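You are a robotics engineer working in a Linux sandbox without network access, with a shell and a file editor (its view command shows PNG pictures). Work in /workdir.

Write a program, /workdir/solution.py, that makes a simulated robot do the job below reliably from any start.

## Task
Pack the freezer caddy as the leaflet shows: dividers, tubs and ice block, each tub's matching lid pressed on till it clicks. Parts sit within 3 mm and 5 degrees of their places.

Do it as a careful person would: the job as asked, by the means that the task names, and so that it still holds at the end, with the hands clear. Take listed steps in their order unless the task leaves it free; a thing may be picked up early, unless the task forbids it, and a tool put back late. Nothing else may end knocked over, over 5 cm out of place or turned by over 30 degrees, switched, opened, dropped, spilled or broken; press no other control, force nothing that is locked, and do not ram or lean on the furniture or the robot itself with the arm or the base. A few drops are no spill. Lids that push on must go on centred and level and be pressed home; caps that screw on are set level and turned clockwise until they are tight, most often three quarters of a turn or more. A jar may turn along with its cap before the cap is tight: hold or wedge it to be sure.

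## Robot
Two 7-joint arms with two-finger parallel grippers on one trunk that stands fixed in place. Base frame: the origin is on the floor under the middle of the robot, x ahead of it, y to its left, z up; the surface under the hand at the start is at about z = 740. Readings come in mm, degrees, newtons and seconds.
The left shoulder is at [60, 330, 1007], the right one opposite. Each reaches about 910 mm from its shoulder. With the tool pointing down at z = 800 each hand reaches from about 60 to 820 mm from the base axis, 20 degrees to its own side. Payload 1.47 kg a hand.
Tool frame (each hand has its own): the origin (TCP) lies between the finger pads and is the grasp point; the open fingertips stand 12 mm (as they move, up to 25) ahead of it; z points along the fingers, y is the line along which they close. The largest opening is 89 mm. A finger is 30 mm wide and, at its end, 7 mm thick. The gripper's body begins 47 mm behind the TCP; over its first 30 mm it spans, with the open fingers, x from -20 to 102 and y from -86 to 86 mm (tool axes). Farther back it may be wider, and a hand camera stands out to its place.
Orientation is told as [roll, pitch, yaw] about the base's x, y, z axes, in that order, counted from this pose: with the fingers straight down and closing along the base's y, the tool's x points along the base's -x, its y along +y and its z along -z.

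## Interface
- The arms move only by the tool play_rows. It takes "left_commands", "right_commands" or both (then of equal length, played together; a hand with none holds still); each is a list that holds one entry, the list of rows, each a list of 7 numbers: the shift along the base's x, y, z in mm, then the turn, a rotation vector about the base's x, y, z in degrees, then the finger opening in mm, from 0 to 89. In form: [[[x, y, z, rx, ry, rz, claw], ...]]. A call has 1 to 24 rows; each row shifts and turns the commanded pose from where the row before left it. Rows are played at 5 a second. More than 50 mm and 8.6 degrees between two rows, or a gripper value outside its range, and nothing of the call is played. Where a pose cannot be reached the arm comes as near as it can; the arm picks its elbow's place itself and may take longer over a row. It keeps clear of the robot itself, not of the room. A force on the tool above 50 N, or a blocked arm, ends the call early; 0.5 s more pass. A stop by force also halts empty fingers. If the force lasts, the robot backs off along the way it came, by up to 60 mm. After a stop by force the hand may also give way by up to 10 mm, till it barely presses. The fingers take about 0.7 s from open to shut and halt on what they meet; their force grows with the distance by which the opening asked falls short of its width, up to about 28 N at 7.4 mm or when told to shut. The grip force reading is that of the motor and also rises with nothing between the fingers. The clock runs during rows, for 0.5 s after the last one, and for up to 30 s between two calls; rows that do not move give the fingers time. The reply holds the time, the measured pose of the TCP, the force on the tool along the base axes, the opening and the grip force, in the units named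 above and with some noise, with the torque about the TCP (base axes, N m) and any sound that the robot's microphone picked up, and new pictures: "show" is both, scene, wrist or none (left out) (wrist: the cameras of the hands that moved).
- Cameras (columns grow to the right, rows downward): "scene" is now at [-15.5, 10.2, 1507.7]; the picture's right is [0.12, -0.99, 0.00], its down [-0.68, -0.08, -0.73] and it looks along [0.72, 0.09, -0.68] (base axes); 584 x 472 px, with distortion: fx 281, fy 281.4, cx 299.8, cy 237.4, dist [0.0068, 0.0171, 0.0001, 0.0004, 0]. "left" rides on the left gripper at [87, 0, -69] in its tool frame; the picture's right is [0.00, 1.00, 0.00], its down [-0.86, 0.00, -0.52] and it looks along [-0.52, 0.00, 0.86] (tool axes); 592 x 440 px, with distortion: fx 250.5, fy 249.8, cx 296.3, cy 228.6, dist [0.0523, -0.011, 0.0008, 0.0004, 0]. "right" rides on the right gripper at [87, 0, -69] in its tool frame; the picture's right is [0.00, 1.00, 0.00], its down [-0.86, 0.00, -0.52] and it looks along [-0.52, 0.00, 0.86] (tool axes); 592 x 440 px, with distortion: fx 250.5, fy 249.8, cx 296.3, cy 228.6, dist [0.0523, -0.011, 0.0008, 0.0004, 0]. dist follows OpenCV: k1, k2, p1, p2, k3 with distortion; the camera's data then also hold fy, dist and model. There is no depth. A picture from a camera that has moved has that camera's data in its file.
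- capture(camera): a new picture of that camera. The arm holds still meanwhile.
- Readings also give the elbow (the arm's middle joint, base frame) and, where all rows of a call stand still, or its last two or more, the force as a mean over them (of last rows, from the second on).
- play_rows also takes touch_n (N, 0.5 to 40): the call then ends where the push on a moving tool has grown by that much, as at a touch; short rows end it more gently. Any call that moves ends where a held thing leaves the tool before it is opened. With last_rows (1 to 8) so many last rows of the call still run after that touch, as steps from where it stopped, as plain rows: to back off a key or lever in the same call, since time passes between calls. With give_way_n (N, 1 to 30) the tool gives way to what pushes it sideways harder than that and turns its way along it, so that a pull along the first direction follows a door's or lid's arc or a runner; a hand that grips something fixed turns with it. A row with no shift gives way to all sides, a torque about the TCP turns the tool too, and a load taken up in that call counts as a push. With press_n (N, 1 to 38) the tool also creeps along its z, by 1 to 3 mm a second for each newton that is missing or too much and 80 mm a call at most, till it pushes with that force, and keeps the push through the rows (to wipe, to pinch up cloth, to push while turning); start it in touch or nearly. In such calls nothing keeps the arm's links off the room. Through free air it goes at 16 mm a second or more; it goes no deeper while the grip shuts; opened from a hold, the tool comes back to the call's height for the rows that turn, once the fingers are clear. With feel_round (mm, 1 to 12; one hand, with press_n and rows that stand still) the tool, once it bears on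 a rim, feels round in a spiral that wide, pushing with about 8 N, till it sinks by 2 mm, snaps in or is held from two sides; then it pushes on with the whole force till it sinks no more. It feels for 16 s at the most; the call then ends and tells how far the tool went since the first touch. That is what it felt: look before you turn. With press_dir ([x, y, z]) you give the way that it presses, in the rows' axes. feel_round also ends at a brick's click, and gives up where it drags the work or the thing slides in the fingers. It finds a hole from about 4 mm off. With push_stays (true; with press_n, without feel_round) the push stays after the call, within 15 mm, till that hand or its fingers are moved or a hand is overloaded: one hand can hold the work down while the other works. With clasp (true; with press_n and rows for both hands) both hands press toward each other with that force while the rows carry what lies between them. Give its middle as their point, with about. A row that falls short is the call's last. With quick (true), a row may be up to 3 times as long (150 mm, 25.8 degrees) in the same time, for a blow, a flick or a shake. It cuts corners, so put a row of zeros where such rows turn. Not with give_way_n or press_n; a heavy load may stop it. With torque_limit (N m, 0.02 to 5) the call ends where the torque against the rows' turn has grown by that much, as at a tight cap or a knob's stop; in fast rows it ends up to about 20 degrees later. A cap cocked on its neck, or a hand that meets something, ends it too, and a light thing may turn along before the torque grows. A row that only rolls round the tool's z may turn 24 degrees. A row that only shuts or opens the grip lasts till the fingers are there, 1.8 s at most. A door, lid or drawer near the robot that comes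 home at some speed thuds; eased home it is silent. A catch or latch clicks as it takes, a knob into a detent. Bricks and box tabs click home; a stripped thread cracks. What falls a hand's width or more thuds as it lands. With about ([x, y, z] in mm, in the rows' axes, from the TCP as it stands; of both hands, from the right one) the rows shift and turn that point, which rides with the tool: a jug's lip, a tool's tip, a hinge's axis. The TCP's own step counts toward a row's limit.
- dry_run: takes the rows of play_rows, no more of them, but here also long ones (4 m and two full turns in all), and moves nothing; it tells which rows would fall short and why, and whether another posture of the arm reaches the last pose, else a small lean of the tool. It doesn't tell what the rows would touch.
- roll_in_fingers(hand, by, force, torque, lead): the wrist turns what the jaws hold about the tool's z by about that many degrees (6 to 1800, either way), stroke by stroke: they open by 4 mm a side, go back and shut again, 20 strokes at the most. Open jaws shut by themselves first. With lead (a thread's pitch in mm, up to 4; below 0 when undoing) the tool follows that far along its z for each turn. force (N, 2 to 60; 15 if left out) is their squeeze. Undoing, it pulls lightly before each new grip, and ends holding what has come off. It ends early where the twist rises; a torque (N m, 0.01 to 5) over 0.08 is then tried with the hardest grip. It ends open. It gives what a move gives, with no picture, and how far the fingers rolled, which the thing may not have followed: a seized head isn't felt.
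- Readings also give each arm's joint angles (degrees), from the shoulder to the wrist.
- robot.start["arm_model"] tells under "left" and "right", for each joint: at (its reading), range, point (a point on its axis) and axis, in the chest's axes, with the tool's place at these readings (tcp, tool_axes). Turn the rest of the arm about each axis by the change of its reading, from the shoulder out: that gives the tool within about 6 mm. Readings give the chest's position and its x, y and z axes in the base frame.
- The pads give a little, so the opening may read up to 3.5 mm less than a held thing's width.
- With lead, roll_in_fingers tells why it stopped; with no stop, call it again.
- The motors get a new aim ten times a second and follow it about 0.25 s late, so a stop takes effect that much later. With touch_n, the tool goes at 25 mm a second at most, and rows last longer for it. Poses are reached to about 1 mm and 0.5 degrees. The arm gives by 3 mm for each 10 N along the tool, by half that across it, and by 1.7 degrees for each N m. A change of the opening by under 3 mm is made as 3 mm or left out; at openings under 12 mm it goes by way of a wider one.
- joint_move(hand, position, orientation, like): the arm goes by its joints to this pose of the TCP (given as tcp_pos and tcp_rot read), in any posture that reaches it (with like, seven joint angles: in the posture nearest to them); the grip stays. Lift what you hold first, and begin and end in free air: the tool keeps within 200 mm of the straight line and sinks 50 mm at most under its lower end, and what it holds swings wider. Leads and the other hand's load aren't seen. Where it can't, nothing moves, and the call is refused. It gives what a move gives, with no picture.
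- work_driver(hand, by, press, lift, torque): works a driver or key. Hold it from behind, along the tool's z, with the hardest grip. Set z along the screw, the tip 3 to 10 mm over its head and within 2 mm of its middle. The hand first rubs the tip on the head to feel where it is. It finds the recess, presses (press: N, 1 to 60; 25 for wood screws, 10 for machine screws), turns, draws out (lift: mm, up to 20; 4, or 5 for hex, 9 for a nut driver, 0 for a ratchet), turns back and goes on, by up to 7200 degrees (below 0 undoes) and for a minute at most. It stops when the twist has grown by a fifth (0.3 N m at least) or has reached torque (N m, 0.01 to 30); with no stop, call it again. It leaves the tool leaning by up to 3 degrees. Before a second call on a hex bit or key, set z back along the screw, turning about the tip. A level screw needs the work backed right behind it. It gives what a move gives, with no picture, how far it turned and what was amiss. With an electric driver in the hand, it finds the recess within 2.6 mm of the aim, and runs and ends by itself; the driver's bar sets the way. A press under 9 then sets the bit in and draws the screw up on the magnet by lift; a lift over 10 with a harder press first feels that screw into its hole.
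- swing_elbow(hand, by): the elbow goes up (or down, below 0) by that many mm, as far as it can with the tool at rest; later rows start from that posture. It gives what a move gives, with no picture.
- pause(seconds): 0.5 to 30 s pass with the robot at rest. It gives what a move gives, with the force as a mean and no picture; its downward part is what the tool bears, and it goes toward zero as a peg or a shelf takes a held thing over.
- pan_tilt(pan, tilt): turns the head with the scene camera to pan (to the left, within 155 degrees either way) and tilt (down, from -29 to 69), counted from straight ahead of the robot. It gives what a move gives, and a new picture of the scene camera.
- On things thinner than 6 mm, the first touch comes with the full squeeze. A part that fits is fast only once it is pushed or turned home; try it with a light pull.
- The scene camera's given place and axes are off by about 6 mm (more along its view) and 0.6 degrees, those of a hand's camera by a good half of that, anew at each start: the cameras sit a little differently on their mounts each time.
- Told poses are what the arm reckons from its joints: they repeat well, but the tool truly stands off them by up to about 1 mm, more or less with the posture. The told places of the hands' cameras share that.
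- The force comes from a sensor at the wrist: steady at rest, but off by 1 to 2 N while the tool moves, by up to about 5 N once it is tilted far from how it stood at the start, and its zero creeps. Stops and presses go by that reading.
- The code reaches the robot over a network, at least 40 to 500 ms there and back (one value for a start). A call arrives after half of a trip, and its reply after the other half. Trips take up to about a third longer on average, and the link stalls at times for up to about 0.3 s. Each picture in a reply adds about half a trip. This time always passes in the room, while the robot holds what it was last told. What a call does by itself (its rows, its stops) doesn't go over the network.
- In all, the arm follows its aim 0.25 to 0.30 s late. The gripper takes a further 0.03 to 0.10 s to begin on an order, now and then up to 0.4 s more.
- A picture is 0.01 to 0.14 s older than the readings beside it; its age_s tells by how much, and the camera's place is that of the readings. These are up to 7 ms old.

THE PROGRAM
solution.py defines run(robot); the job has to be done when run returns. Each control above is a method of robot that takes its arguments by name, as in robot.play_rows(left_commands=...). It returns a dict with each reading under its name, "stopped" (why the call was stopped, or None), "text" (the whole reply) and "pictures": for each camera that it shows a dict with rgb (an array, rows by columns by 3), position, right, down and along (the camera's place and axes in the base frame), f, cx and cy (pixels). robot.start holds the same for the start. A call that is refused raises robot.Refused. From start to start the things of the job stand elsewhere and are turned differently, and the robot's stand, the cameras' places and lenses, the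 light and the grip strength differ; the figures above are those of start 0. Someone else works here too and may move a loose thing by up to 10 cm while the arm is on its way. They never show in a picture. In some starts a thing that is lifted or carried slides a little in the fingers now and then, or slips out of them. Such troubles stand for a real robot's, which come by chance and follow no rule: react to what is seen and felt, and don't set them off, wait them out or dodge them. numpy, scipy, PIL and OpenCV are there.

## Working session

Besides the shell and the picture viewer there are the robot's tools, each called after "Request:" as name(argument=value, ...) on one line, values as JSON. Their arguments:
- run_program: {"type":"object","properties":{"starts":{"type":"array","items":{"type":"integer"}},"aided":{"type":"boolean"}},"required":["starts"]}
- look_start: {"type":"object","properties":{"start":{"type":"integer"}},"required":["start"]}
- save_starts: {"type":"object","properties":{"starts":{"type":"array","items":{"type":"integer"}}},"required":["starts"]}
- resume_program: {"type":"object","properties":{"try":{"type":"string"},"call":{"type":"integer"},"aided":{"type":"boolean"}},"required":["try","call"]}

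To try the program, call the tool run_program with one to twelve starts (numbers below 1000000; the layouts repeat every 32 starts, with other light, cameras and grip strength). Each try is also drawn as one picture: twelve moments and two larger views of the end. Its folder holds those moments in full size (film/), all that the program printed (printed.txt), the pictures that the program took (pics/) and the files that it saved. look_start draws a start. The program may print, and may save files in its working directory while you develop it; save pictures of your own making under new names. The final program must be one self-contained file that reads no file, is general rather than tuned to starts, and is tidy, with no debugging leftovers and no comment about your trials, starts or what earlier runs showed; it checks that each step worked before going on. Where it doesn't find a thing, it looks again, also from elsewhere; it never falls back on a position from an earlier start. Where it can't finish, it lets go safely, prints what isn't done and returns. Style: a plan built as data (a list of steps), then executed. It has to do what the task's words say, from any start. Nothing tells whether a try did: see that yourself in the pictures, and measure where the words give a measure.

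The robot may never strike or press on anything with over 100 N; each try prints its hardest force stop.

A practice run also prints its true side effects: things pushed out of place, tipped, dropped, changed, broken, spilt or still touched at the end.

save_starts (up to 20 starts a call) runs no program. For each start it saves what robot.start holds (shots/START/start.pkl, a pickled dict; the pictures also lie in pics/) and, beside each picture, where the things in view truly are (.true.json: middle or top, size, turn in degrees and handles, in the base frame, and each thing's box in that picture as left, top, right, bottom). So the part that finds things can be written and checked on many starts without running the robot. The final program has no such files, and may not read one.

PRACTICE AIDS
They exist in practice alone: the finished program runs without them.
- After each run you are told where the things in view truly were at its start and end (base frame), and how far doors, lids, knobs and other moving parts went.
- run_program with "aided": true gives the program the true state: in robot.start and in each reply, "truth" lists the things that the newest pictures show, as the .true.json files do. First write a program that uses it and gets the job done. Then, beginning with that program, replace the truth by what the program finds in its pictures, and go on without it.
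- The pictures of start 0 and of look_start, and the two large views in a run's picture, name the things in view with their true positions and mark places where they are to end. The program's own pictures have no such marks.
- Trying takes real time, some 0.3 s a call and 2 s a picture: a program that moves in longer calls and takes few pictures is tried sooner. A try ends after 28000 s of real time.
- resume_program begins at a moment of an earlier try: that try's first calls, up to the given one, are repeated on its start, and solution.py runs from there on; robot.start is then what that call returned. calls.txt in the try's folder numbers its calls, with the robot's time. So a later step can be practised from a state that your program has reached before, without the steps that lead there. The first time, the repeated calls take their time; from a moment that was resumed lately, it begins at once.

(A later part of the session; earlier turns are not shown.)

```bash
cd /workdir && wc -l src/*.py && cat src/f_packer.py
```

```text
  134 src/a_geometry.py
  297 src/b_vision.py
  161 src/c_things.py
  154 src/c_ways.py
  246 src/d_arm.py
  113 src/e_grips.py
  153 src/e_pinches.py
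  548 src/f_packer.py
   44 src/g_plan.py
   65 src/shim.py
 1915 total


# ---------------------------------------------------------------- skills

ATTEMPTS = 8
BARELY_SEEN = 0.4               # the share of an outline that is left where glare or a neighbour hides the rest
LID_SEAT = 48.0                 # of a closed lid's lower edge over its tub's foot
FOOD_UNDER = {lid: food for food, lid in LIDS.items()}


@dataclass(eq=False)
class Step:
    """One part and its place in the caddy, whose x runs to the right and whose y runs to the back."""
    skill: str
    kind: Kind
    x: float
    y: float
    yaw: float = 0.0

    @property
    def pose(self):
        return upright((self.x, self.y, FLOOR - TABLE + (LID_SEAT if self.skill == "cap" else 0)), self.yaw)

    def __str__(self):
        return f"the {self.kind.name} at {self.x:.0f}, {self.y:.0f} mm from the caddy's middle"


@dataclass
class Load:
    """A thing in a hand."""
    arm: Arm
    kind: Kind
    grasp: Pose                 # the tool's pose in the thing's frame
    width: float                # between the pads
    lay: np.ndarray             # the thing's axes in which it can be put down from this grip

    @property
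    def points(self):
        return self.grasp.local(self.kind.hull())

    def locate(self, view):
        """Corrects the grasp by where the hand's camera sees the thing, which may have slid between the pads."""
        if not self.arm.holding:
            raise Trouble(f"the {self.kind.name} has slipped out of the fingers")
        guess = view.tool @ self.grasp.inverse()
        pads = upright(view.tool.world(Z * 15), heading(view.tool.R[:, 1]) - 90)
        level = fit_outline([view], self.kind.shape, guess, (3, 1.5, 0.5, 0, 0, 1.5), (4, 2, 1.5), axes=pads)
        slid = self.kind not in DIVIDERS and fit_outline([view], self.kind.shape, guess, (5, 1.5, 5, 0, 6, 1.5),
                                                         (8, 4, 2, 1.5), axes=pads)
        print("   in hand", level.change, round(level.support, 2), level.count, *(("slid", slid.change, round(slid.support, 2), slid.doubt[[2, 4]]) if slid is not False else ())) #DBG
        if slid and (not level or np.any(np.abs(slid.change[[2, 4]]) > 1.5 + 3 * slid.doubt[[2, 4]])):
            self.grasp = slid.pose.inverse() @ view.tool
            print("   SLID") #DBG
        elif level.support > BARELY_SEEN:
            self.grasp = level.pose.shifted(-Z * level.change[2]).inverse() @ view.tool
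        else:
            raise Trouble(f"the {self.kind.name} does not lie in the fingers as it should")


def mouth_of(place):
    """The point over a place in the caddy at which a camera is aimed."""
    return np.r_[place.p[:2], FLOOR + 40]


def rack_under(divider_pose):
    """The rack's plate and the posts between which the dividers stand; the long one stands in the last row."""
    last_row = upright(divider_pose.p, wrap(divider_pose.yaw + 90, 180) - 90)
    posts = [Thing(Kind("post", (10, 14, 14)), last_row @ Pose(foot))
             for foot in corners((-125, -31, 31, 125), (0, -36, -72), (0,))]
    return posts + [Thing(Kind("plate", (298, 99, 4)), last_row @ Pose((0, -36, -4)))]


def leaflet_behind(divider_pose):
    """The leaflet, which leans back behind the rack."""
    foot = Pose((divider_pose.p[0] + 35, divider_pose.p[1], FLOOR), turn(Y * -60) @ turn(Z * 90))
    return Thing(Kind("leaflet", (430, 330, 10), colour="any"), foot @ Pose((0, -165, -10)))


class Packer:
    """What is known of the table, and the skills that pack the caddy."""

    def __init__(self, robot, plan):
        self.body, self.plan = Body(robot), plan
        self.arms = (self.body.left, self.body.right)
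        self.caddy, self.leaflet, self.load = None, None, None
        self.loose, self.trays, self.rack, self.done, self.failed_grips = [], [], [], [], []
        self.unsure, self.caddy_shifted, self.surveys = True, False, 0

    def use(self, arm):
        self.body.other(arm).go_home()
        if arm.turned_over(SHOULDER_ROLL) or arm.turned_over(WRIST_ROLL):
            arm.go_home()
        return arm

    # Looking

    def sweep(self, arm, x, aside, z, tilt):
        """Views from above, along the arm's half of the table."""
        self.use(arm).claw = 10
        views = []
        for y in (480, 340, 180, 20) if arm.sign > 0 else (-420, -280, -120, 40):
            arm.move(camera_over(np.array([x, min(y + aside, 480), z], float), 180, tilt))
            views.append(arm.look())
        return views

    def survey(self):
        """Looks over the table with both hands' cameras, and from other places while something is missing."""
        caddy, untouched = None, not self.caddy
        self.surveys += 1
        for number, line in enumerate(((600, 0, 1090, 28), (700, 30, 1060, 20), (480, -40, 1080, 15))):
            sweeps = [self.sweep(arm, *line) for arm in self.arms]
            if number == 0:
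                self.trays = find_trays(sum(sweeps, []))
                self.loose = [thing for thing in self.loose
                              if thing.standing and any(refit(views, thing, 4).support > 0.45 for views in sweeps)]
            caddy = caddy or max(filter(None, map(find_caddy, sweeps)), key=lambda fit: fit.count, default=None)
            if not caddy:
                continue
            self.note_caddy(caddy.pose)
            if untouched:
                for _, thing in sorted([entry for views in sweeps for entry in find_parts(views)], key=lambda e: -e[0]):
                    self.note(thing)
            for kind in self.missing():
                for point in sightings(sum(sweeps, []), kind, self.known(), (560, 0), (330, 640)):
                    if self.examine(kind, point):
                        break
            print("survey", self.caddy.pose.p, self.caddy.pose.yaw, len(self.loose), len(self.trays), [kind.name for kind in self.missing()]) #DBG
            if not self.missing():
                return
        if not caddy:
            raise Trouble("the caddy was not found")

    def examine(self, kind, point):
        """Looks at a place from four sides, and notes how the part lies there. Tells whether there is one.

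        The sides change from one survey to the next.
        """
        arm = self.use(self.arms[int(point[1] < 0)])
        arm.claw, views = OPEN, []
        arm.move(*arm.way_up())
        for bearing in np.add((60, 135, 225, 300), 15 * (self.surveys % 3 - 1)):
            tool = Pose(Z * (HIGH + 60), tool_axes(heading(point - arm.shoulder) + bearing * arm.sign))
            arm.move(arm.within_reach(viewpoint(tool, np.minimum(point, (np.inf, 400, np.inf)), 0)))
            views.append(arm.look())
        thing = find_stray(views, kind, point, self.known() + self.rack)
        print("   EXAMINED", kind.name, *((thing.middle, "%.0f" % lean(thing.pose.R[:, 2]), thing.standing) if thing else ()), [(t["centre"], t["tilt"]) for t in self.body.reading.get("truth", []) if t["name"][-3:] in kind.name and flat_distance(t["centre"], point) < 60]) #DBG
        if thing:
            self.loose.append(thing)
        return bool(thing)

    def note_caddy(self, pose):
        ahead = self.caddy.pose.yaw if self.caddy else -90
        self.caddy = Thing(CADDY, upright([*pose.p[:2], TABLE], ahead + wrap(pose.yaw - ahead, 180)))

    def note(self, thing):
        if all(other.distance(thing.pose.p + Z) > 6 for other in self.loose):
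            self.loose.append(thing)
            if thing.kind is LONG:
                self.rack, self.leaflet = rack_under(thing.pose), leaflet_behind(thing.pose)

    def missing(self):
        needed = Counter(step.kind for step in self.plan if step.skill != "check" and step not in self.done)
        return list((needed - Counter(thing.kind for thing in self.loose)).elements())

    def packed(self):
        return [Thing(step.kind, self.caddy.pose @ step.pose) for step in self.done]

    def known(self):
        return self.loose + self.packed() + self.trays + [self.caddy] + [self.leaflet] * bool(self.leaflet)

    def obstacles(self, beside):
        """Everything on the table but the parts that stand at that pose."""
        return [thing for thing in self.known() if thing.kind.wall or flat_distance(thing.pose.p, beside.p) > 10]

    def spot(self, thing, view, within):
        """Corrects a thing's pose by a view from close by."""
        fit = refit([view], thing, within)
        print("   spot", fit.change[[0, 1, 2, 5]], round(fit.support, 2), fit.count) #DBG
        if fit.support < BARELY_SEEN or flat_distance(fit.pose.p, thing.pose.p) > 1.7 * within:
            raise Trouble(f"the {thing.kind.name} is not where it was")
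        thing.pose = upright([*fit.pose.p[:2], thing.pose.p[2]], fit.pose.yaw)

    def spot_caddy(self, arm, view, hiding):
        """Corrects the caddy's pose by a view, or searches for it. Tells whether it has been moved."""
        before = self.caddy.pose.p
        fit = refit([view], self.caddy, 4, hiding + [thing.hull() for thing in self.packed()])
        print("   caddy", fit.change[[0, 1, 2, 5]], round(fit.support, 2), fit.count, fit.doubt[[0, 1, 5]]) #DBG
        if not fit:
            arm.move(arm.within_reach(arm.aim.shifted(Z * 90)))
            fit = find_caddy([view, arm.look()], [thing.hull() for thing in self.packed()])
        if not fit:
            raise Trouble("the caddy is not where it was")
        self.note_caddy(fit.pose)
        return flat_distance(before, fit.pose.p) > 8

    # Picking

    def choose(self, step):
        """The part that is easiest to bring to the step's place, and the grip for it."""
        place = self.caddy.pose @ step.pose
        things = [thing for thing in self.loose if thing.kind is step.kind]
        things = [thing for thing in things if flat_distance(thing.pose.p, place.p) < 15] or things
        if not things:
            raise Trouble(f"no {step.kind.name} was found")
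        options = [(thing, choose_grip(self.arms, thing, self.obstacles(thing.pose), place, self.obstacles(place)))
                   for thing in things]
        return min(options, key=lambda option: option[1].cost)

    def grip(self, thing, grip):
        """Lowers the open fingers round the thing, makes sure that it is still there, and shuts them."""
        arm, kind, handle = grip.arm, thing.kind, handle_of(thing.kind)
        tool = thing.pose @ grip.pick @ grip.hold
        self.failed_grips.append(tool)
        arm.claw = opening_for(handle.width)
        arm.move(lifted(tool), tool.shifted(Z * (kind.size[2] - handle.low + 6)))
        if arm.move(tool, step=4, touch=5):
            raise Trouble(f"the fingers met something beside the {kind.name}")
        self.spot(thing, arm.look(), 3)
        arm.shut_on(handle.width, min(3, handle.width / 2))
        self.failed_grips.pop()
        print("   gripped", arm.gap, arm.read("grasp_force"), arm.force, arm.pose.p - tool.p) #DBG
        hold = grip.hold.shifted(Z * (arm.pose.p[2] - tool.p[2]))
        self.load = Load(arm, kind, grip.place @ hold, handle.width, np.eye(3))

    def take(self, step):
        """Looks at a part for the step from close by, grips it and lifts it clear. Gives the arm that holds it."""
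        thing, grip = self.choose(step)
        arm, kind, flat = self.use(grip.arm), thing.kind, step.skill == "slot"
        tool = thing.pose @ grip.pick @ grip.hold
        print("   take", arm.side, "cost %.1f" % grip.cost, "at", thing.pose.p, "tilt", *swing_and_yaw(tool.R)) #DBG
        top = np.r_[(tool if flat else thing.pose).p[:2], thing.pose.p[2] + kind.levels[-1]]
        arm.claw = OPEN
        arm.move(lifted(arm.aim), viewpoint(lifted(tool), top, -8 if flat else 18))
        self.loose.remove(thing)
        self.spot(thing, arm.look(), 6)
        self.grip(thing, grip)
        arm.move(arm.aim.shifted(Z * 14), step=5)
        arm.move(lifted(arm.aim, self.load.points))
        return arm

    # Placing

    def find_place(self, step):
        """Carries the load near its place, and gives that place as the hand's camera sees it."""
        load, arm = self.load, self.load.arm
        for _ in range(3):
            place = self.caddy.pose @ step.pose
            above = lifted(place @ load.grasp, load.points)
            station = above.shifted(Z * 50) if step.skill == "slot" else viewpoint(above, mouth_of(place), 18)
            arm.move(station, pivot=load.points.mean(0))
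            view = arm.look()
            load.locate(view)
            hiding = [view.tool.world(load.points)]
            if not self.spot_caddy(arm, view, hiding):
                break
        place = self.caddy.pose @ step.pose
        if step.skill == "cap":
            tub = Thing(TUBS[FOOD_UNDER[step.kind]], place.shifted(-Z * LID_SEAT))
            fit = refit([view], tub, 4, hiding)
            print("   tub", fit.change[:3], round(fit.support, 2), fit.count) #DBG
            if not fit:
                raise Trouble(f"the {tub.kind.name} is not in its place")
            place = Pose([*fit.pose.p[:2], place.p[2]], place.R)
        return place

    def set_down(self, step, hover, touch, proud):
        """Lowers the load into its place from the height hover, and lets go if it is less than proud over it.

        A lid that lands on the rim pushes the tub toward the side to which it is off, so the next aim is the other way.
        """
        load, arm, place, allowance = self.load, self.load.arm, None, np.zeros(3)
        for _ in range(4):
            before, place = place, self.find_place(step)
            if before and step.skill == "cap":
                allowance += unit(before.p - place.p) * min(0.7, 2 * flat_distance(before.p, place.p))
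            arm.move(lifted(place @ load.grasp, load.points), (place @ load.grasp).shifted(Z * hover))
            load.locate(arm.look())
            tool = place.shifted(allowance) @ load.grasp
            arm.move(tool.shifted(Z * (hover - 1)), tool.shifted(-Z * 1.0), step=3, touch=touch)
            print("   lowered", arm.pose.p - tool.p, turn_vector(arm.pose.R @ tool.R.T), arm.force) #DBG
            if arm.pose.p[2] - tool.p[2] < proud:
                self.release(load)
                return place
            arm.move(lifted(arm.aim, load.points), step=12)
        raise Trouble(f"the {step.kind.name} does not go into its place")

    def release(self, load):
        """Opens the fingers and raises them over what they held."""
        arm, self.load = load.arm, None
        arm.set_claw(opening_for(load.width))
        top = arm.aim.world(load.points)[:, 2].max()
        arm.move(lifted(arm.aim, height=top + 8), step=10)

    def press_on(self, arm, top, proud, force):
        """Presses with shut fingers on a thing whose top is to lie at this point, unless it is more than proud over it.

        Gives how far over the point the fingers ended.
        """
        yaw = swing_and_yaw(arm.aim.R)[1]
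        tools = [Pose(top, tool_axes(yaw, tilt)) @ Pose((13 * bool(tilt), 0, -fingertip(0)))
                 for tilt in range(0, 35, 5)]
        tool = min(tools, key=lambda tool: arm.strain(tool) + (1 + tool.R[2, 2]) * 20)
        arm.move(tool.shifted(Z * (proud + 15)))
        arm.set_claw(0)
        touched = arm.move(tool.shifted(Z * (proud + 5)), tool.shifted(-Z * 4), step=2.5, touch=4)
        print("   tips", touched, arm.pose.p - tool.p, *swing_and_yaw(tool.R)) #DBG
        if touched and arm.pose.p[2] - tool.p[2] < proud:
            arm.press(force, proud + 1)
        height = arm.pose.p[2] - tool.p[2]
        print("   height %.1f" % height) #DBG
        arm.move(arm.aim.shifted(Z * 15), step=8)
        return height

    def inspect(self, step, arm):
        """Looks at the part just placed, and once more from higher up if it is not seen. Gives it as it stands."""
        arm.claw = OPEN
        for height, bearing in ((50, 16), (100, 5)):
            place = self.caddy.pose @ step.pose
            station = viewpoint(lifted(Pose(place.p, arm.aim.R)).shifted(Z * height), mouth_of(place), bearing)
            if step.skill == "slot":
                station = lifted(arm.aim).shifted(Z * height)
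                aside = station.R[:, 1]
                station = station.shifted(60 * aside * np.sign(aside @ (arm.shoulder - station.p)))
            arm.move(lifted(arm.aim), arm.within_reach(station))
            view = arm.look()
            self.spot_caddy(arm, view, [Thing(step.kind, place).hull()])
            place = self.caddy.pose @ step.pose
            fit = refit([view], Thing(step.kind, place), 4)
            print("   OFF", fit.change[[0, 1, 2, 5]], round(fit.support, 2), fit.count) #DBG
            if fit:
                return Thing(step.kind, upright([*fit.pose.p[:2], place.p[2]], fit.pose.yaw))
        raise Trouble(f"the {step.kind.name} is not seen in its place")

    def centre(self, step, arm):
        """Checks where the part stands, and shifts it while it is off its place."""
        for limit in (1.8, 2.0, 2.2, 2.8):
            thing, place = self.inspect(step, arm), self.caddy.pose @ step.pose
            if flat_distance(thing.pose.p, place.p) < limit and abs(wrap(thing.pose.yaw - place.yaw)) < 1.5 * limit:
                return
            around, shift = self.obstacles(place), place @ thing.pose.inverse()
            self.grip(thing, choose_grip([arm], thing, around, place, around))
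            tool = arm.pose
            arm.move(tool.shifted(Z * 2), (shift @ tool).shifted(Z * 2), step=1)
            arm.move(shift @ tool, step=1, touch=3)
            self.release(self.load)
        raise Trouble(f"the {step.kind.name} does not stay in the middle of its place")

    # Setting fallen parts upright

    def pinch(self, arm, pose, pinch):
        """Slides the open fingers over a thing with this pose and shuts them. Gives the tool's pose in its frame."""
        tool = pose @ pinch.hold
        if arm.move(tool @ Pose(-Z * 12), tool @ Pose(Z * 1.5), step=4, touch=4):
            print("   touched", tool.local(arm.pose.p), arm.force) #DBG
            if tool.local(arm.pose.p)[2] < -pinch.depth - 3:
                raise Trouble("the fingers met something on their way")
        arm.shut_on(pinch.width, min(7, pinch.width / 2))
        print("   pinched", arm.side, pinch.width, arm.gap, arm.force, tool.local(arm.pose.p)) #DBG
        return pinch.hold @ Pose(Z * tool.local(arm.pose.p)[2])

    def hand_over(self, handover):
        """Passes the load to the other hand in the air."""
        load, giver, taker = self.load, self.load.arm, self.body.other(self.load.arm)
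        giver.move(handover.pose @ load.grasp, pivot=load.points.mean(0))
        taker.claw = opening_for(handover.pinch.width)
        taker.move(handover.pose @ handover.pinch.hold @ Pose(-Z * 70))
        taker.look() #DBG
        try:
            grasp = self.pinch(taker, giver.pose @ load.grasp.inverse(), handover.pinch)
            self.load = Load(taker, load.kind, grasp, taker.gap, np.eye(3))
        finally:
            idle, width = (taker, handover.pinch.width) if self.load is load else (giver, load.width)
            idle.set_claw(opening_for(width))
            idle.move(idle.aim @ Pose(-Z * 90), step=12)
            idle.go_home()

    def put_down(self):
        """Sets the load on a free spot of the table, and gives that spot."""
        load, arm = self.load, self.load.arm
        spot = free_spot(load, self.known())
        tool = spot @ load.grasp
        arm.move(*arm.way_up(load.points), lifted(tool, load.points, HIGH), pivot=load.points.mean(0))
        arm.move(lifted(tool, load.points))
        arm.move(tool.shifted(-Z * 8), step=5, touch=5)
        print("   put down", spot.p, arm.pose.p - tool.p, arm.force) #DBG
        self.release(load)
        self.failed_grips.clear()
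        return spot

    def seize(self, plan):
        """Comes down on a thing and pinches it as planned."""
        thing, arm, pinch = plan.thing, self.use(plan.arm), plan.pinch
        tool = plan.pose @ pinch.hold
        print("   RESCUE", thing.kind.name, arm.side, pinch.hold.p, pinch.width, pinch.depth, *swing_and_yaw(tool.R), *((plan.handover.pinch.hold.p, plan.handover.pinch.depth, "%.1f" % plan.handover.cost) if plan.handover else ())) #DBG
        before = tool @ Pose(-Z * 50)
        self.failed_grips.append(tool)
        arm.claw = opening_for(pinch.width)
        arm.move(*arm.way_up(), arm.within_reach(lifted(before, height=HIGH)))
        if arm.move(before, step=5, touch=5):
            raise Trouble(f"the hand met something over the {thing.kind.name}")
        grasp = self.pinch(arm, plan.pose, pinch)
        self.failed_grips.pop()
        return Load(arm, thing.kind, grasp, arm.gap, plan.pose.R if plan.handover else np.eye(3))

    def plan_for(self, thing, movable=()):
        fixed = [other for other in self.known() + self.rack if other is not thing and other not in movable]
        return plan_rescue(self.arms, thing, fixed, movable, self.failed_grips)

    def rescue(self, plan):
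        """Picks up a part and stands it on a free spot of the table."""
        thing, arm = plan.thing, plan.arm
        self.loose.remove(thing)
        self.load = self.seize(plan)
        arm.move(arm.aim.shifted(Z * 30), step=5)
        if plan.handover:
            arm.move(*arm.way_up(self.load.points))
            self.hand_over(plan.handover)
        self.find_again(Thing(thing.kind, self.put_down()))

    def find_again(self, thing):
        if not self.examine(thing.kind, thing.middle):
            raise Trouble(f"the {thing.kind.name} is not where it should be")

    def shift_caddy(self, stray):
        """Slides the caddy by its wall a little way off a part that has fallen beside it."""
        foot = self.caddy.pose.world(CADDY.shape[0].points * (1, 1, 0.1))
        shift = way_out(foot, circle(32), {**dict.fromkeys(self.loose + self.trays + self.rack, 5), stray: 60})
        wall = self.seize(self.plan_for(self.caddy))
        self.caddy_shifted, start = True, wall.arm.pose.p
        try:
            wall.arm.move(wall.arm.aim.shifted(shift), step=4, touch=12)
        finally:
            self.caddy.pose = self.caddy.pose.shifted((wall.arm.pose.p - start) * (1, 1, 0))
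            print("   SHIFTED caddy", shift, wall.arm.pose.p - start, wall.arm.force) #DBG
            self.release(wall)

    def draw_out(self, plan):
        """Slides a divider that lies flat under the fingertips, if that makes room. Tells whether it does."""
        thing, arm = plan.thing, plan.arm
        if thing.kind not in DIVIDERS or thing.hull()[:, 2].max() > FLOOR + 4:
            return False
        edges = thing.pose.world(corners(np.linspace(-0.5, 0.5, 21), (0,), (0, 1)) * thing.kind.size)
        shift = way_out(edges, np.concatenate([circle(radius) for radius in (0, 7, 14, 21)]),
                        {other: 20 for other in self.known() + self.rack if other is not thing})
        if not shift.any():
            return False
        tool = Pose(thing.middle, plan.pose.R @ plan.pinch.hold.R) @ Pose(-Z * fingertip(0))
        self.use(arm).claw = 0
        arm.move(*arm.way_up(), arm.within_reach(lifted(tool, height=HIGH)), lifted(tool))
        arm.move(tool.shifted(-Z * 4), step=4, touch=4)
        arm.move(arm.aim.shifted(-Z * 2), arm.aim.shifted(shift - Z * 2), step=2, touch=15)
        print("   DRAWN", shift, arm.pose.p - tool.p, arm.force) #DBG
        return True

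    def resisted(self, thing):
        """Whether a grip has failed on the thing where it is now."""
        return any(thing.distance(tool.world(Z * 20)) < 0 for tool in self.failed_grips)

    def tidy(self):
        """Stands up the parts that have fallen, the uppermost first, and makes room for the fingers where need be."""
        for _ in range(6):
            strays = [thing for thing in self.loose if not thing.standing or self.resisted(thing)]
            if not strays:
                return
            stray = max(strays, key=lambda thing: thing.hull()[:, 2].max())
            movable = [thing for thing in self.loose if thing.standing and thing is not stray]
            if not self.caddy_shifted and np.any(2 * np.abs(self.caddy.pose.local(stray.middle)[:2]) > CADDY.size[:2]):
                movable.append(self.caddy)
            plan = self.plan_for(stray, movable)
            if plan.blockers: print("   BLOCKED by", [(thing.kind.name, thing.pose.p) for thing in plan.blockers]) #DBG
            if self.caddy in plan.blockers:
                self.shift_caddy(stray)
            elif plan.blockers:
                self.rescue(self.plan_for(plan.blockers[0]))
            elif not ((plan.cramped or self.failed_grips) and self.draw_out(plan)):
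                self.rescue(plan)
                continue
            self.loose.remove(stray)
            self.find_again(stray)
        raise Trouble("a part does not stay upright")

    # The skills that the plan names

    def slot(self, step):
        arm = self.take(step)
        place = self.set_down(step, hover=41, touch=6, proud=20)
        if abs(self.press_on(arm, place.p + Z * step.kind.size[2], proud=21, force=8)) > 2.5:
            raise Trouble(f"the {step.kind.name} does not go all the way down")
        self.inspect(step, arm)
        self.done.append(step)

    def stand(self, step):
        arm = self.take(step)
        self.set_down(step, hover=41, touch=4, proud=10)
        self.centre(step, arm)
        self.done.append(step)

    def cap(self, step):
        for _ in range(3):
            arm = self.take(step)
            self.body.clicked = False
            try:
                place = self.set_down(step, hover=15, touch=4, proud=4.5)
                self.press_on(arm, place.p + Z * step.kind.size[2], proud=5, force=38)
            finally:
                self.done += [step] * self.body.clicked
            if self.body.clicked:
                return
            self.loose.append(self.inspect(step, arm))
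        raise Trouble(f"the {step.kind.name} does not click")

    def check(self, step):
        self.centre(step, self.use(self.arms[int(step.x > 0)]))
        self.done.append(step)

    # Carrying out a step

    def let_go(self):
        """Puts down what a hand still holds, and takes both hands clear."""
        if self.load and self.load.arm.holding:
            self.use(self.load.arm)
            self.put_down()
        self.load = None
        for arm in sorted(self.arms, key=lambda arm: arm.pose.p[2]):
            arm.go_home()

    def get_bearings(self):
        self.let_go()
        for arm in self.arms:
            if not arm.calibrated:
                self.use(arm).calibrate()
        self.survey()
        self.unsure = False

    def do(self, step):
        """Does a step. After a trouble it looks over the table again and begins the step anew."""
        for _ in range(ATTEMPTS):
            try:
                if self.unsure:
                    self.get_bearings()
                self.tidy()
                getattr(self, step.skill)(step)
            except Trouble as trouble:
                print(f"Trouble with {step}: {trouble}")
                self.unsure = True
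            if step in self.done:
                return
        raise Trouble(f"{step} did not succeed")
```

```bash
cd /workdir && cat src/g_plan.py && cat ends.py && cat dev.py
```

```text
# ---------------------------------------------------------------- the plan

COLUMNS = (-105.0, -35.0, 35.0, 105.0)
BACK_ROW = (35.0, ("tomato", "tomato", "tomato", "broth"))
FRONT_ROW = (-35.0, ("spinach", "spinach", "broth"))
ICE_CELL = (105.0, -35.0)


def row(skill, kinds, y, foods):
    """One step for each of a row's cells, from left to right."""
    return [Step(skill, kinds[food], x, y) for x, food in zip(COLUMNS, foods)]


LAST_LOOK = [*row("check", CLOSED, *BACK_ROW), *row("check", CLOSED, *FRONT_ROW), Step("check", ICE, *ICE_CELL)]

PLAN = [
    Step("slot", LONG, 0, 0),
    Step("slot", SHORT, -70, 0, 90),
    Step("slot", SHORT, 0, 0, 90),
    Step("slot", SHORT, 70, 0, 90),
    *row("stand", TUBS, *BACK_ROW),
    *row("cap", LIDS, *BACK_ROW),
    *row("stand", TUBS, *FRONT_ROW),
    *row("cap", LIDS, *FRONT_ROW),
    Step("stand", ICE, *ICE_CELL),
    *sorted(LAST_LOOK, key=lambda step: -step.x),
]


def run(robot):
    packer = Packer(robot, PLAN)
    try:
        for step in PLAN:
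            if step in packer.done: continue #DBG
            packer.do(step)
    except Trouble as trouble:
        print(f"Stopped: {trouble}")
    for _ in range(2):
        with suppress(Trouble):
            packer.let_go()
    left = [f"{step.skill} {step}" for step in PLAN if step not in packer.done]
    print("Not done: " + "; ".join(left) if left else "The caddy is packed.")
# ends.py: lines "start cx cy yaw x y x y ..." (true end poses) -> offsets of the tubs/ice/lids from their cells
import sys,numpy as np
for l in sys.stdin:
    v=l.split()
    if not v: continue
    c=np.float64(v[1:3]); a=np.radians(float(v[3])); R=np.array([[np.cos(a),-np.sin(a)],[np.sin(a),np.cos(a)]])
    q=(np.float64(v[4:]).reshape(-1,2)-c)@R
    cell=np.c_[np.round((q[:,0]-35)/70)*70+35,35*np.sign(q[:,1])]
    d=np.linalg.norm(q-cell,axis=1); print(v[0],'max %.1f'%d.max(),np.round(d,1))
import pickle, glob, json, os, numpy as np, cv2
import prog as P
from prog import *
from tools import save, up
np.set_printoptions(precision=2, suppress=True, linewidth=200)
def log(run): return pickle.load(open(f'/workdir/runs/{run}/log.pkl','rb'))
def views(run, mounts=True, only=None):
    """call number (shim's) -> View"""
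    L=log(run); files=sorted([f for f in glob.glob(f'/workdir/runs/{run}/pics/*.png') if not os.path.basename(f).startswith('000')], key=lambda f:int(os.path.basename(f).split('_')[0]))
    caps=[]; acc={}
    for i,(n,k,e) in enumerate(L):
        acc={**acc,**e}
        if e['pictures']: caps.append((i+1,k,acc))
        acc={a:b for a,b in acc.items() if a!='view'}
    last={}
    for i,k,e in caps:
        if 'view' in e: last[e['view'][0]]=e['view'][1:]
    out={}; files=files[len(files)-len(caps):]
    for (i,k,e),f in zip(caps,files):
        if only is not None and i not in only: continue
        side=k['camera']; assert side in f
        pic=dict(e['pictures'][side]); pic['rgb']=cv2.imread(f)[...,::-1]
        R=Rotation.from_euler("xyz", e[side+"_tcp_rot"], degrees=True).as_matrix()
        v=View(pic,Pose(e[side+'_tcp_pos'],R@FINGERS_DOWN),e[side+'_finger_gap'],*last[side])
        v.n=i; v.side=side; v.truth=e.get('truth'); v.file=f
        out[i]=v
    return out
def show(v,k=2): return up(np.clip(v.rgb,0,255).astype(np.uint8),k)
def dots(im,px,k,col=(255,0,255),r=1):
    for p in np.reshape(px,(-1,2)): cv2.circle(im,tuple(np.int32(np.round(((p+0.5)*k-0.5)*16))),r*16,col,-1,cv2.LINE_AA,4)
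def draw(im,v,shape,pose,k,col=(255,0,255)):
    for e in shape:
        pts,_,_=e.outline(pose.local(v.camera.p))
        if len(pts):
            px=v.project(pose.world(pts)); px=px[(np.abs(px)<2000).all(1)]; dots(im,px,k,col)
def tile(ims,cols):
    h=max(i.shape[0] for i in ims); w=max(i.shape[1] for i in ims)
    rows=(len(ims)+cols-1)//cols; out=np.zeros((rows*h,cols*w,3),np.uint8)
    for n,i in enumerate(ims):
        if i.ndim==2: i=np.dstack([i]*3)
        out[n//cols*h:n//cols*h+i.shape[0],n%cols*w:n%cols*w+i.shape[1]]=i
    return out
def surveys(s):
    V=list(views(f'007_start{s}').values())
    return [v for v in V if v.side=='left'][-3:],[v for v in V if v.side=='right'][-3:]
```

```bash
cd /workdir && cat src/b_vision.py
```

```text
# ---------------------------------------------------------------- pictures

HUES = {"red": (5, 17), "yellow": (42, 13), "green": (103, 34), "teal": (176, 27), "blue": (215, 13)}


class View:
    """A picture of a hand's camera, with the camera's corrected place."""

    def __init__(self, picture, tool, gap, mount=np.zeros(6), white=np.ones(3)):
        self.rgb = picture["rgb"].astype(np.float32) / np.float32(white)
        self.K = np.array([[picture["f"], 0, picture["cx"]],
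                           [0, picture.get("fy", picture["f"]), picture["cy"]], [0, 0, 1.0]])
        self.dist = np.array(picture.get("dist", np.zeros(5)), float)
        u, _, vt = np.linalg.svd(np.c_[picture["right"], picture["down"], picture["along"]])
        self.told = Pose(picture["position"], u @ vt)
        self.tool, self.gap = tool, gap
        self.maps = {}
        self.remount(mount)

    def remount(self, mount):
        self.camera = self.told.nudged(mount)
        self.free = np.zeros(self.rgb.shape[:2], np.uint8)
        self.free[3:-3, 3:-3] = 1
        self.free = self.without([self.tool.world(hull) for hull in gripper_hulls(self.gap)])

    def without(self, hulls):
        """The mask of usable pixels, less those that the convex hulls cover."""
        covered = np.zeros_like(self.free)
        for hull in filter(len, map(self.in_front, hulls)):
            cv2.fillConvexPoly(covered, cv2.convexHull(np.int32(np.round(self.project(hull)))), 1)
        return self.free & (1 - cv2.dilate(covered, np.ones((7, 7), np.uint8)))

    def in_front(self, hull, nearest=15.0):
        """The part of a convex hull that lies before the camera."""
        depth = self.camera.local(hull)[:, 2:] - nearest
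        front = depth[:, 0] > 0
        a, depth_a, b, depth_b = hull[front, None], depth[front, None], hull[~front], depth[~front]
        return np.r_[hull[front], ((a * depth_b - b * depth_a) / (depth_b - depth_a)).reshape(-1, 3)]

    def project(self, points):
        q = self.camera.local(points)
        xy = q[..., :2] / np.maximum(q[..., 2:], 1e-3)
        k1, k2, p1, p2, k3 = self.dist
        r = np.minimum((xy * xy).sum(-1), 3.0)
        x, y = np.clip(xy[..., 0], -20, 20), np.clip(xy[..., 1], -20, 20)
        gain = 1 + r * (k1 + r * (k2 + r * k3))
        return np.stack([self.K[0, 0] * (x * gain + 2 * p1 * x * y + p2 * (r + 2 * x * x)) + self.K[0, 2],
                         self.K[1, 1] * (y * gain + 2 * p2 * x * y + p1 * (r + 2 * y * y)) + self.K[1, 2]], -1)

    def channel(self, name):
        """A map in which things of that colour stand out; "white" is brightness."""
        if name not in self.maps:
            r, g, b = cv2.split(cv2.GaussianBlur(self.rgb, (0, 0), 0.7))
            self.maps[name] = {"red": lambda: r - (g + b) / 2, "yellow": lambda: (r + g) / 2 - b,
                               "green": lambda: 1.5 * (g - 0.35 * r - 0.65 * b),
                               "teal": lambda: np.minimum(g, b) - r, "blue": lambda: b - (r + g) / 2,
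                               "white": lambda: 80 * np.log((r + g + b) / 3 + 20)}[name]()
        return self.maps[name]

    @cached_property
    def hsv(self):
        return cv2.split(cv2.cvtColor(cv2.GaussianBlur(self.rgb, (0, 0), 1.0), cv2.COLOR_RGB2HSV))

    def coloured(self, name):
        """How surely each pixel has that colour, from 0 to 1."""
        hue, saturation, value = self.hsv
        middle, width = HUES[name]
        least = {"green": 0.1, "teal": 0.2}.get(name, 0.3)
        return (np.clip((width - np.abs(wrap(hue - middle))) / 4 + 0.5, 0, 1)
                * np.clip((saturation * value / (value + 5) - least) / 0.15, 0, 1)).astype(np.float32)

    def tinted(self, name):
        """How surely each pixel has at least a tint of that colour, as food has behind a tub's wall."""
        r, g, b = cv2.split(np.log(cv2.GaussianBlur(self.rgb, (0, 0), 1.2) + 12))
        green, warm = (tint - np.median(tint) for tint in (g - (r + b) / 2, r - b))
        tests = {"red": (-green - 0.055, warm / 4 + 0.02),
                 "yellow": (warm / 5 - 0.055, green + 0.01, warm / 2 - green),
                 "green": (green - 0.045, green - np.abs(warm) / 2 + 0.01)}[name]
        return np.clip(np.min(tests, 0) / 0.04 + 0.5, 0, 1)

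    @cached_property
    def wood(self):
        """The pixels that show wood: a patch that is browner than a lid and far longer than a tub."""
        brown = np.uint8((self.tinted("yellow") > 0.3) & (self.hsv[0] < 36))
        _, labels, boxes, _ = cv2.connectedComponentsWithStats(cv2.morphologyEx(brown, cv2.MORPH_OPEN, np.ones((3, 3))))
        return cv2.dilate(np.uint8((labels > 0) & (boxes[labels, 2:4].max(-1) > 230)), np.ones((7, 7), np.uint8))

    def bright_lines(self):
        """How surely each pixel lies on a thin bright line, from 0 to 1."""
        lines = cv2.morphologyEx(self.channel("white"), cv2.MORPH_TOPHAT, np.ones((9, 9), np.uint8))
        return np.clip((lines - 2) / 8, 0, 1)


def sample(image, pixels):
    pixels = np.asarray(pixels, np.float32)
    if pixels.ndim == 2:
        return sample(image, pixels[None])[0]
    return cv2.remap(image, pixels[..., 0], pixels[..., 1], cv2.INTER_LINEAR)


class Grid:
    """A level raster, on which pictures are laid out as seen from above."""

    def __init__(self, middle, reach, step):
        self.step, self.low = step, np.asarray(middle[:2], float) - reach
        self.xy = self.low + np.stack(np.meshgrid(*[np.arange(0, 2 * r, step) for r in np.broadcast_to(reach, 2)]), -1)

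    def lay(self, view, image, z):
        """The image on the plane at height z, and where on that plane the view sees."""
        pixels = view.project(np.dstack([self.xy, np.full(self.xy.shape[:2], z)]))
        return sample(image, pixels), sample(view.free, pixels) > 0

    def point(self, column, row, z):
        return np.r_[self.low + self.step * np.array([column, row]), z]


# ---------------------------------------------------------------- camera mounts

def texture_matches(views, half=14, search=10):
    """Pairs of views with the rays in which both see the same patches of the table."""
    grid = Grid(np.mean([view.tool.p for view in views], 0), 280, 1.2)
    layers = []
    for view in views:
        layer, seen = grid.lay(view, view.channel("white"), TABLE)
        inner = cv2.erode(np.uint8(seen), np.ones((2 * (half + search) + 1,) * 2, np.uint8), borderValue=0)
        layers.append((cv2.GaussianBlur(layer, (0, 0), 1.0) - cv2.GaussianBlur(layer, (0, 0), 6), inner > 0))
    matches, wide = [], half + search
    for a, b in itertools.combinations(range(len(views)), 2):
        pairs = []
        for i, j in 20 * np.argwhere((layers[a][1] & layers[b][1])[::20, ::20]):
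            patch = layers[a][0][i - half:i + half + 1, j - half:j + half + 1]
            if patch.std() < 0.5:
                continue
            score = cv2.matchTemplate(layers[b][0][i - wide:i + wide + 1, j - wide:j + wide + 1],
                                      patch, cv2.TM_CCOEFF_NORMED)
            _, best, _, (column, row) = cv2.minMaxLoc(score)
            if best < 0.8 or not 0 < min(column, row) <= max(column, row) < 2 * search:
                continue
            w = score[row - 1:row + 2, column - 1:column + 2]
            cross = (w[0, 0] + w[2, 2] - w[0, 2] - w[2, 0]) / 4
            bend = np.array([[w[1, 0] - 2 * best + w[1, 2], cross], [cross, w[0, 1] - 2 * best + w[2, 1]]])
            if np.linalg.eigvalsh(bend)[1] < -0.02:
                fine = np.linalg.solve(bend, [(w[1, 0] - w[1, 2]) / 2, (w[0, 1] - w[2, 1]) / 2])
                pairs.append((grid.point(j, i, TABLE),
                              grid.point(j + column - search + fine[0], i + row - search + fine[1], TABLE)))
        if pairs:
            here, there = np.array(pairs).transpose(1, 0, 2)
            matches.append((a, b, views[a].camera.local(here), views[b].camera.local(there)))
    return matches


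def find_mount(views):
    """How the camera truly sits on the hand: the correction with which all views agree on the table."""
    def on_table(camera, rays):
        d = rays @ camera.R.T
        return camera.p[:2] + d[:, :2] * (TABLE - camera.p[2]) / d[:, 2:]

    def misses(x):
        cameras = [view.told.nudged(x) for view in views]
        return np.concatenate([(on_table(cameras[a], here) - on_table(cameras[b], there)).ravel()
                               for a, b, here, there in matches] + [x / (8, 8, 12, 1, 1, 1)])

    mount = np.zeros(6)
    for scale in (1.5, 0.5):
        matches = texture_matches(views)
        if len(matches) < len(views):
            return None
        mount = least_squares(misses, mount, loss="cauchy", f_scale=scale).x
        for view in views:
            view.remount(mount)
    return mount if np.median(np.abs(misses(mount))) < 0.7 else None


# ---------------------------------------------------------------- outlines

@dataclass
class Edges:
    """Points on a thing's rounded edges, each between two faces with the normals side and top."""
    points: np.ndarray
    along: np.ndarray
    side: np.ndarray
    top: np.ndarray
    rounding: float
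    colour: str
    window: tuple = ()          # the radius and height of a level disc that the points must be seen against

    def outline(self, eye):
        """The points that are on the outline as seen from eye, and their outward normals."""
        out = unit(np.cross(self.along, eye - self.points))
        out *= np.sign((out * (self.side + self.top)).sum(1))[:, None]
        on = ((out * self.side).sum(1) >= 0) & ((out * self.top).sum(1) >= -0.02)
        if self.window:
            rays = self.points - eye
            on &= np.hypot(*(eye + rays * (self.window[1] - eye[2]) / rays[:, 2:]).T[:2]) < self.window[0]
        inner = self.points - self.rounding * (self.side + self.top)
        return (inner + self.rounding * out)[on], self.along[on], out[on]


def box_edges(size, rounding, colour, pitch, margin=4.0, top_only=False):
    """The edges of a box that stands on the origin."""
    half, rows = np.array(size) / 2, []
    for k, (i, j) in enumerate(((1, 2), (0, 2), (0, 1))):
        reach = max(half[k] - margin, 0.0)
        for t, si, sj in itertools.product(np.linspace(-reach, reach, int(2 * reach / pitch) + 1), (-1, 1), (-1, 1)):
            if not top_only or (j == 2 and sj > 0):
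                along, side, top = np.eye(3)[k], si * np.eye(3)[i], sj * np.eye(3)[j]
                rows.append((t * along + (side + top) * half + Z * half[2], along, side, top))
    return Edges(*np.array(rows).transpose(1, 0, 2), rounding, colour)


def ring_edges(radius, levels, rounding, colour, window=(), count=64):
    """Level circles round the origin; each level is (z, 1 for a top edge, -1 for a foot, 0 for a bare disc)."""
    side = np.tile(circle(1, 0, count), (len(levels), 1))
    z, facing = np.repeat(np.array(levels, float), count, 0).T
    return Edges(radius * side + np.outer(z, Z), np.cross(Z, side), side, np.outer(facing, Z), rounding, colour, window)


@dataclass
class Fit:
    pose: Pose
    support: float              # the share of the outline in sight that lies on an edge
    count: int                  # the number of points on an edge
    witnesses: int              # the number of views that have a fair share of them
    change: np.ndarray          # the shift and turn from the guess
    doubt: np.ndarray           # how far these may be off

    def __bool__(self):
        return self.support > 0.55 and self.count > 15


def edge_points(view, free, edges, pose, reach):
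    """Searches the picture across the outline; gives the edges found and the number of points in sight."""
    points, along, out = edges.outline(pose.local(view.camera.p))
    if not len(points):
        return None, 0
    pixels = view.project(pose.world(points))
    tangent = unit(view.project(pose.world(points + 0.2 * along)) - pixels)
    normal = tangent[:, ::-1] * (1, -1)
    scale = ((view.project(pose.world(points + 0.2 * out)) - pixels) * normal).sum(1) / 0.2
    normal *= np.sign(scale)[:, None]
    seen = sample(free, pixels) > 0
    if not seen.any():
        return None, 0
    points, pixels, tangent, normal = points[seen], pixels[seen], tangent[seen], normal[seen]
    span = max(reach * np.median(np.abs(scale[seen])), 2.0)
    steps = np.arange(-np.ceil(span) - 1, np.ceil(span) + 1.1, 0.5)
    line = pixels[:, None] + normal[:, None] * steps[:, None]
    profile = sum(sample(view.channel(edges.colour), line + k * tangent[:, None]) for k in (-1.5, 0, 1.5)) / 3
    fall = (profile[:, :-4] - profile[:, 4:]) / 2 * (sample(free, line)[:, 2:-2] > 0)
    steps, rows = steps[2:-2], np.arange(len(points))
    best = np.clip((fall * np.exp(-0.5 * (steps / span) ** 2)).argmax(1), 1, len(steps) - 2)
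    for _ in range(3):
        best = np.clip(best + np.argmax([fall[rows, best + k] for k in (-1, 0, 1)], 0) - 1, 1, len(steps) - 2)
    before, peak, after = (fall[rows, best + k] for k in (-1, 0, 1))
    good = (peak > max(1.5, 0.2 * np.percentile(peak, 75))) & (peak >= before) & (peak >= after)
    offset = steps[best] + 0.25 * (before - after) / np.minimum(before - 2 * peak + after, -1e-6)
    return (view, points[good], (pixels + normal * offset[:, None])[good], normal[good]), len(points)


def fit_outline(views, shape, guess, freedom, reaches=(6, 3, 1.5), hiding=(), axes=None):
    """Moves a shape (a list of Edges) from the guess till its outline lies on the edges in the views.

    freedom tells how far the guess may be off along and about the axes (its own, if none are given).
    hiding lists the hulls of things that stand in front.
    """
    freedom, axes = np.array(freedom, float), axes or guess
    basis, offset = np.diag(freedom)[:, freedom > 0], axes.inverse() @ guess
    masks = [view.without(hiding) for view in views]

    def moved(x):
        return axes.nudged(basis @ x) @ offset

    def misses(x):
        pose = moved(x)
        return np.concatenate([((view.project(pose.world(points)) - pixels) * normal).sum(1)
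                               for view, points, pixels, normal in found])

    x = np.zeros(basis.shape[1])
    for reach in reaches:
        results = [edge_points(view, mask, edges, moved(x), reach)
                   for view, mask in zip(views, masks) for edges in shape]
        found = [result for result, count in results if count and len(result[1])]
        if sum(len(result[1]) for result in found) < 8:
            return Fit(guess, 0.0, 0, 0, 0 * freedom, freedom)
        for _ in range(5):
            miss = misses(x)
            slope = np.array([misses(x + 1e-3 * e) - miss for e in np.eye(len(x))]).T / 1e-3
            weight = 1 / (1 + (miss / max(0.5, 1.5 * np.median(np.abs(miss)))) ** 2)
            stiffness = slope.T @ (slope * weight[:, None]) + np.eye(len(x))
            x = x - np.linalg.solve(stiffness, slope.T @ (weight * miss) + x)
    hits = Counter(itertools.compress([view for view, points, _, _ in found for _ in points], np.abs(misses(x)) < 1.2))
    count = sum(hits.values())
    doubt = np.sqrt(np.diag(basis @ np.linalg.inv(stiffness) @ basis.T))
    support, witnesses = count / sum(n for _, n in results), sum(n > 15 for n in hits.values())
    return Fit(moved(x), support, count, witnesses, basis @ x, doubt)
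```

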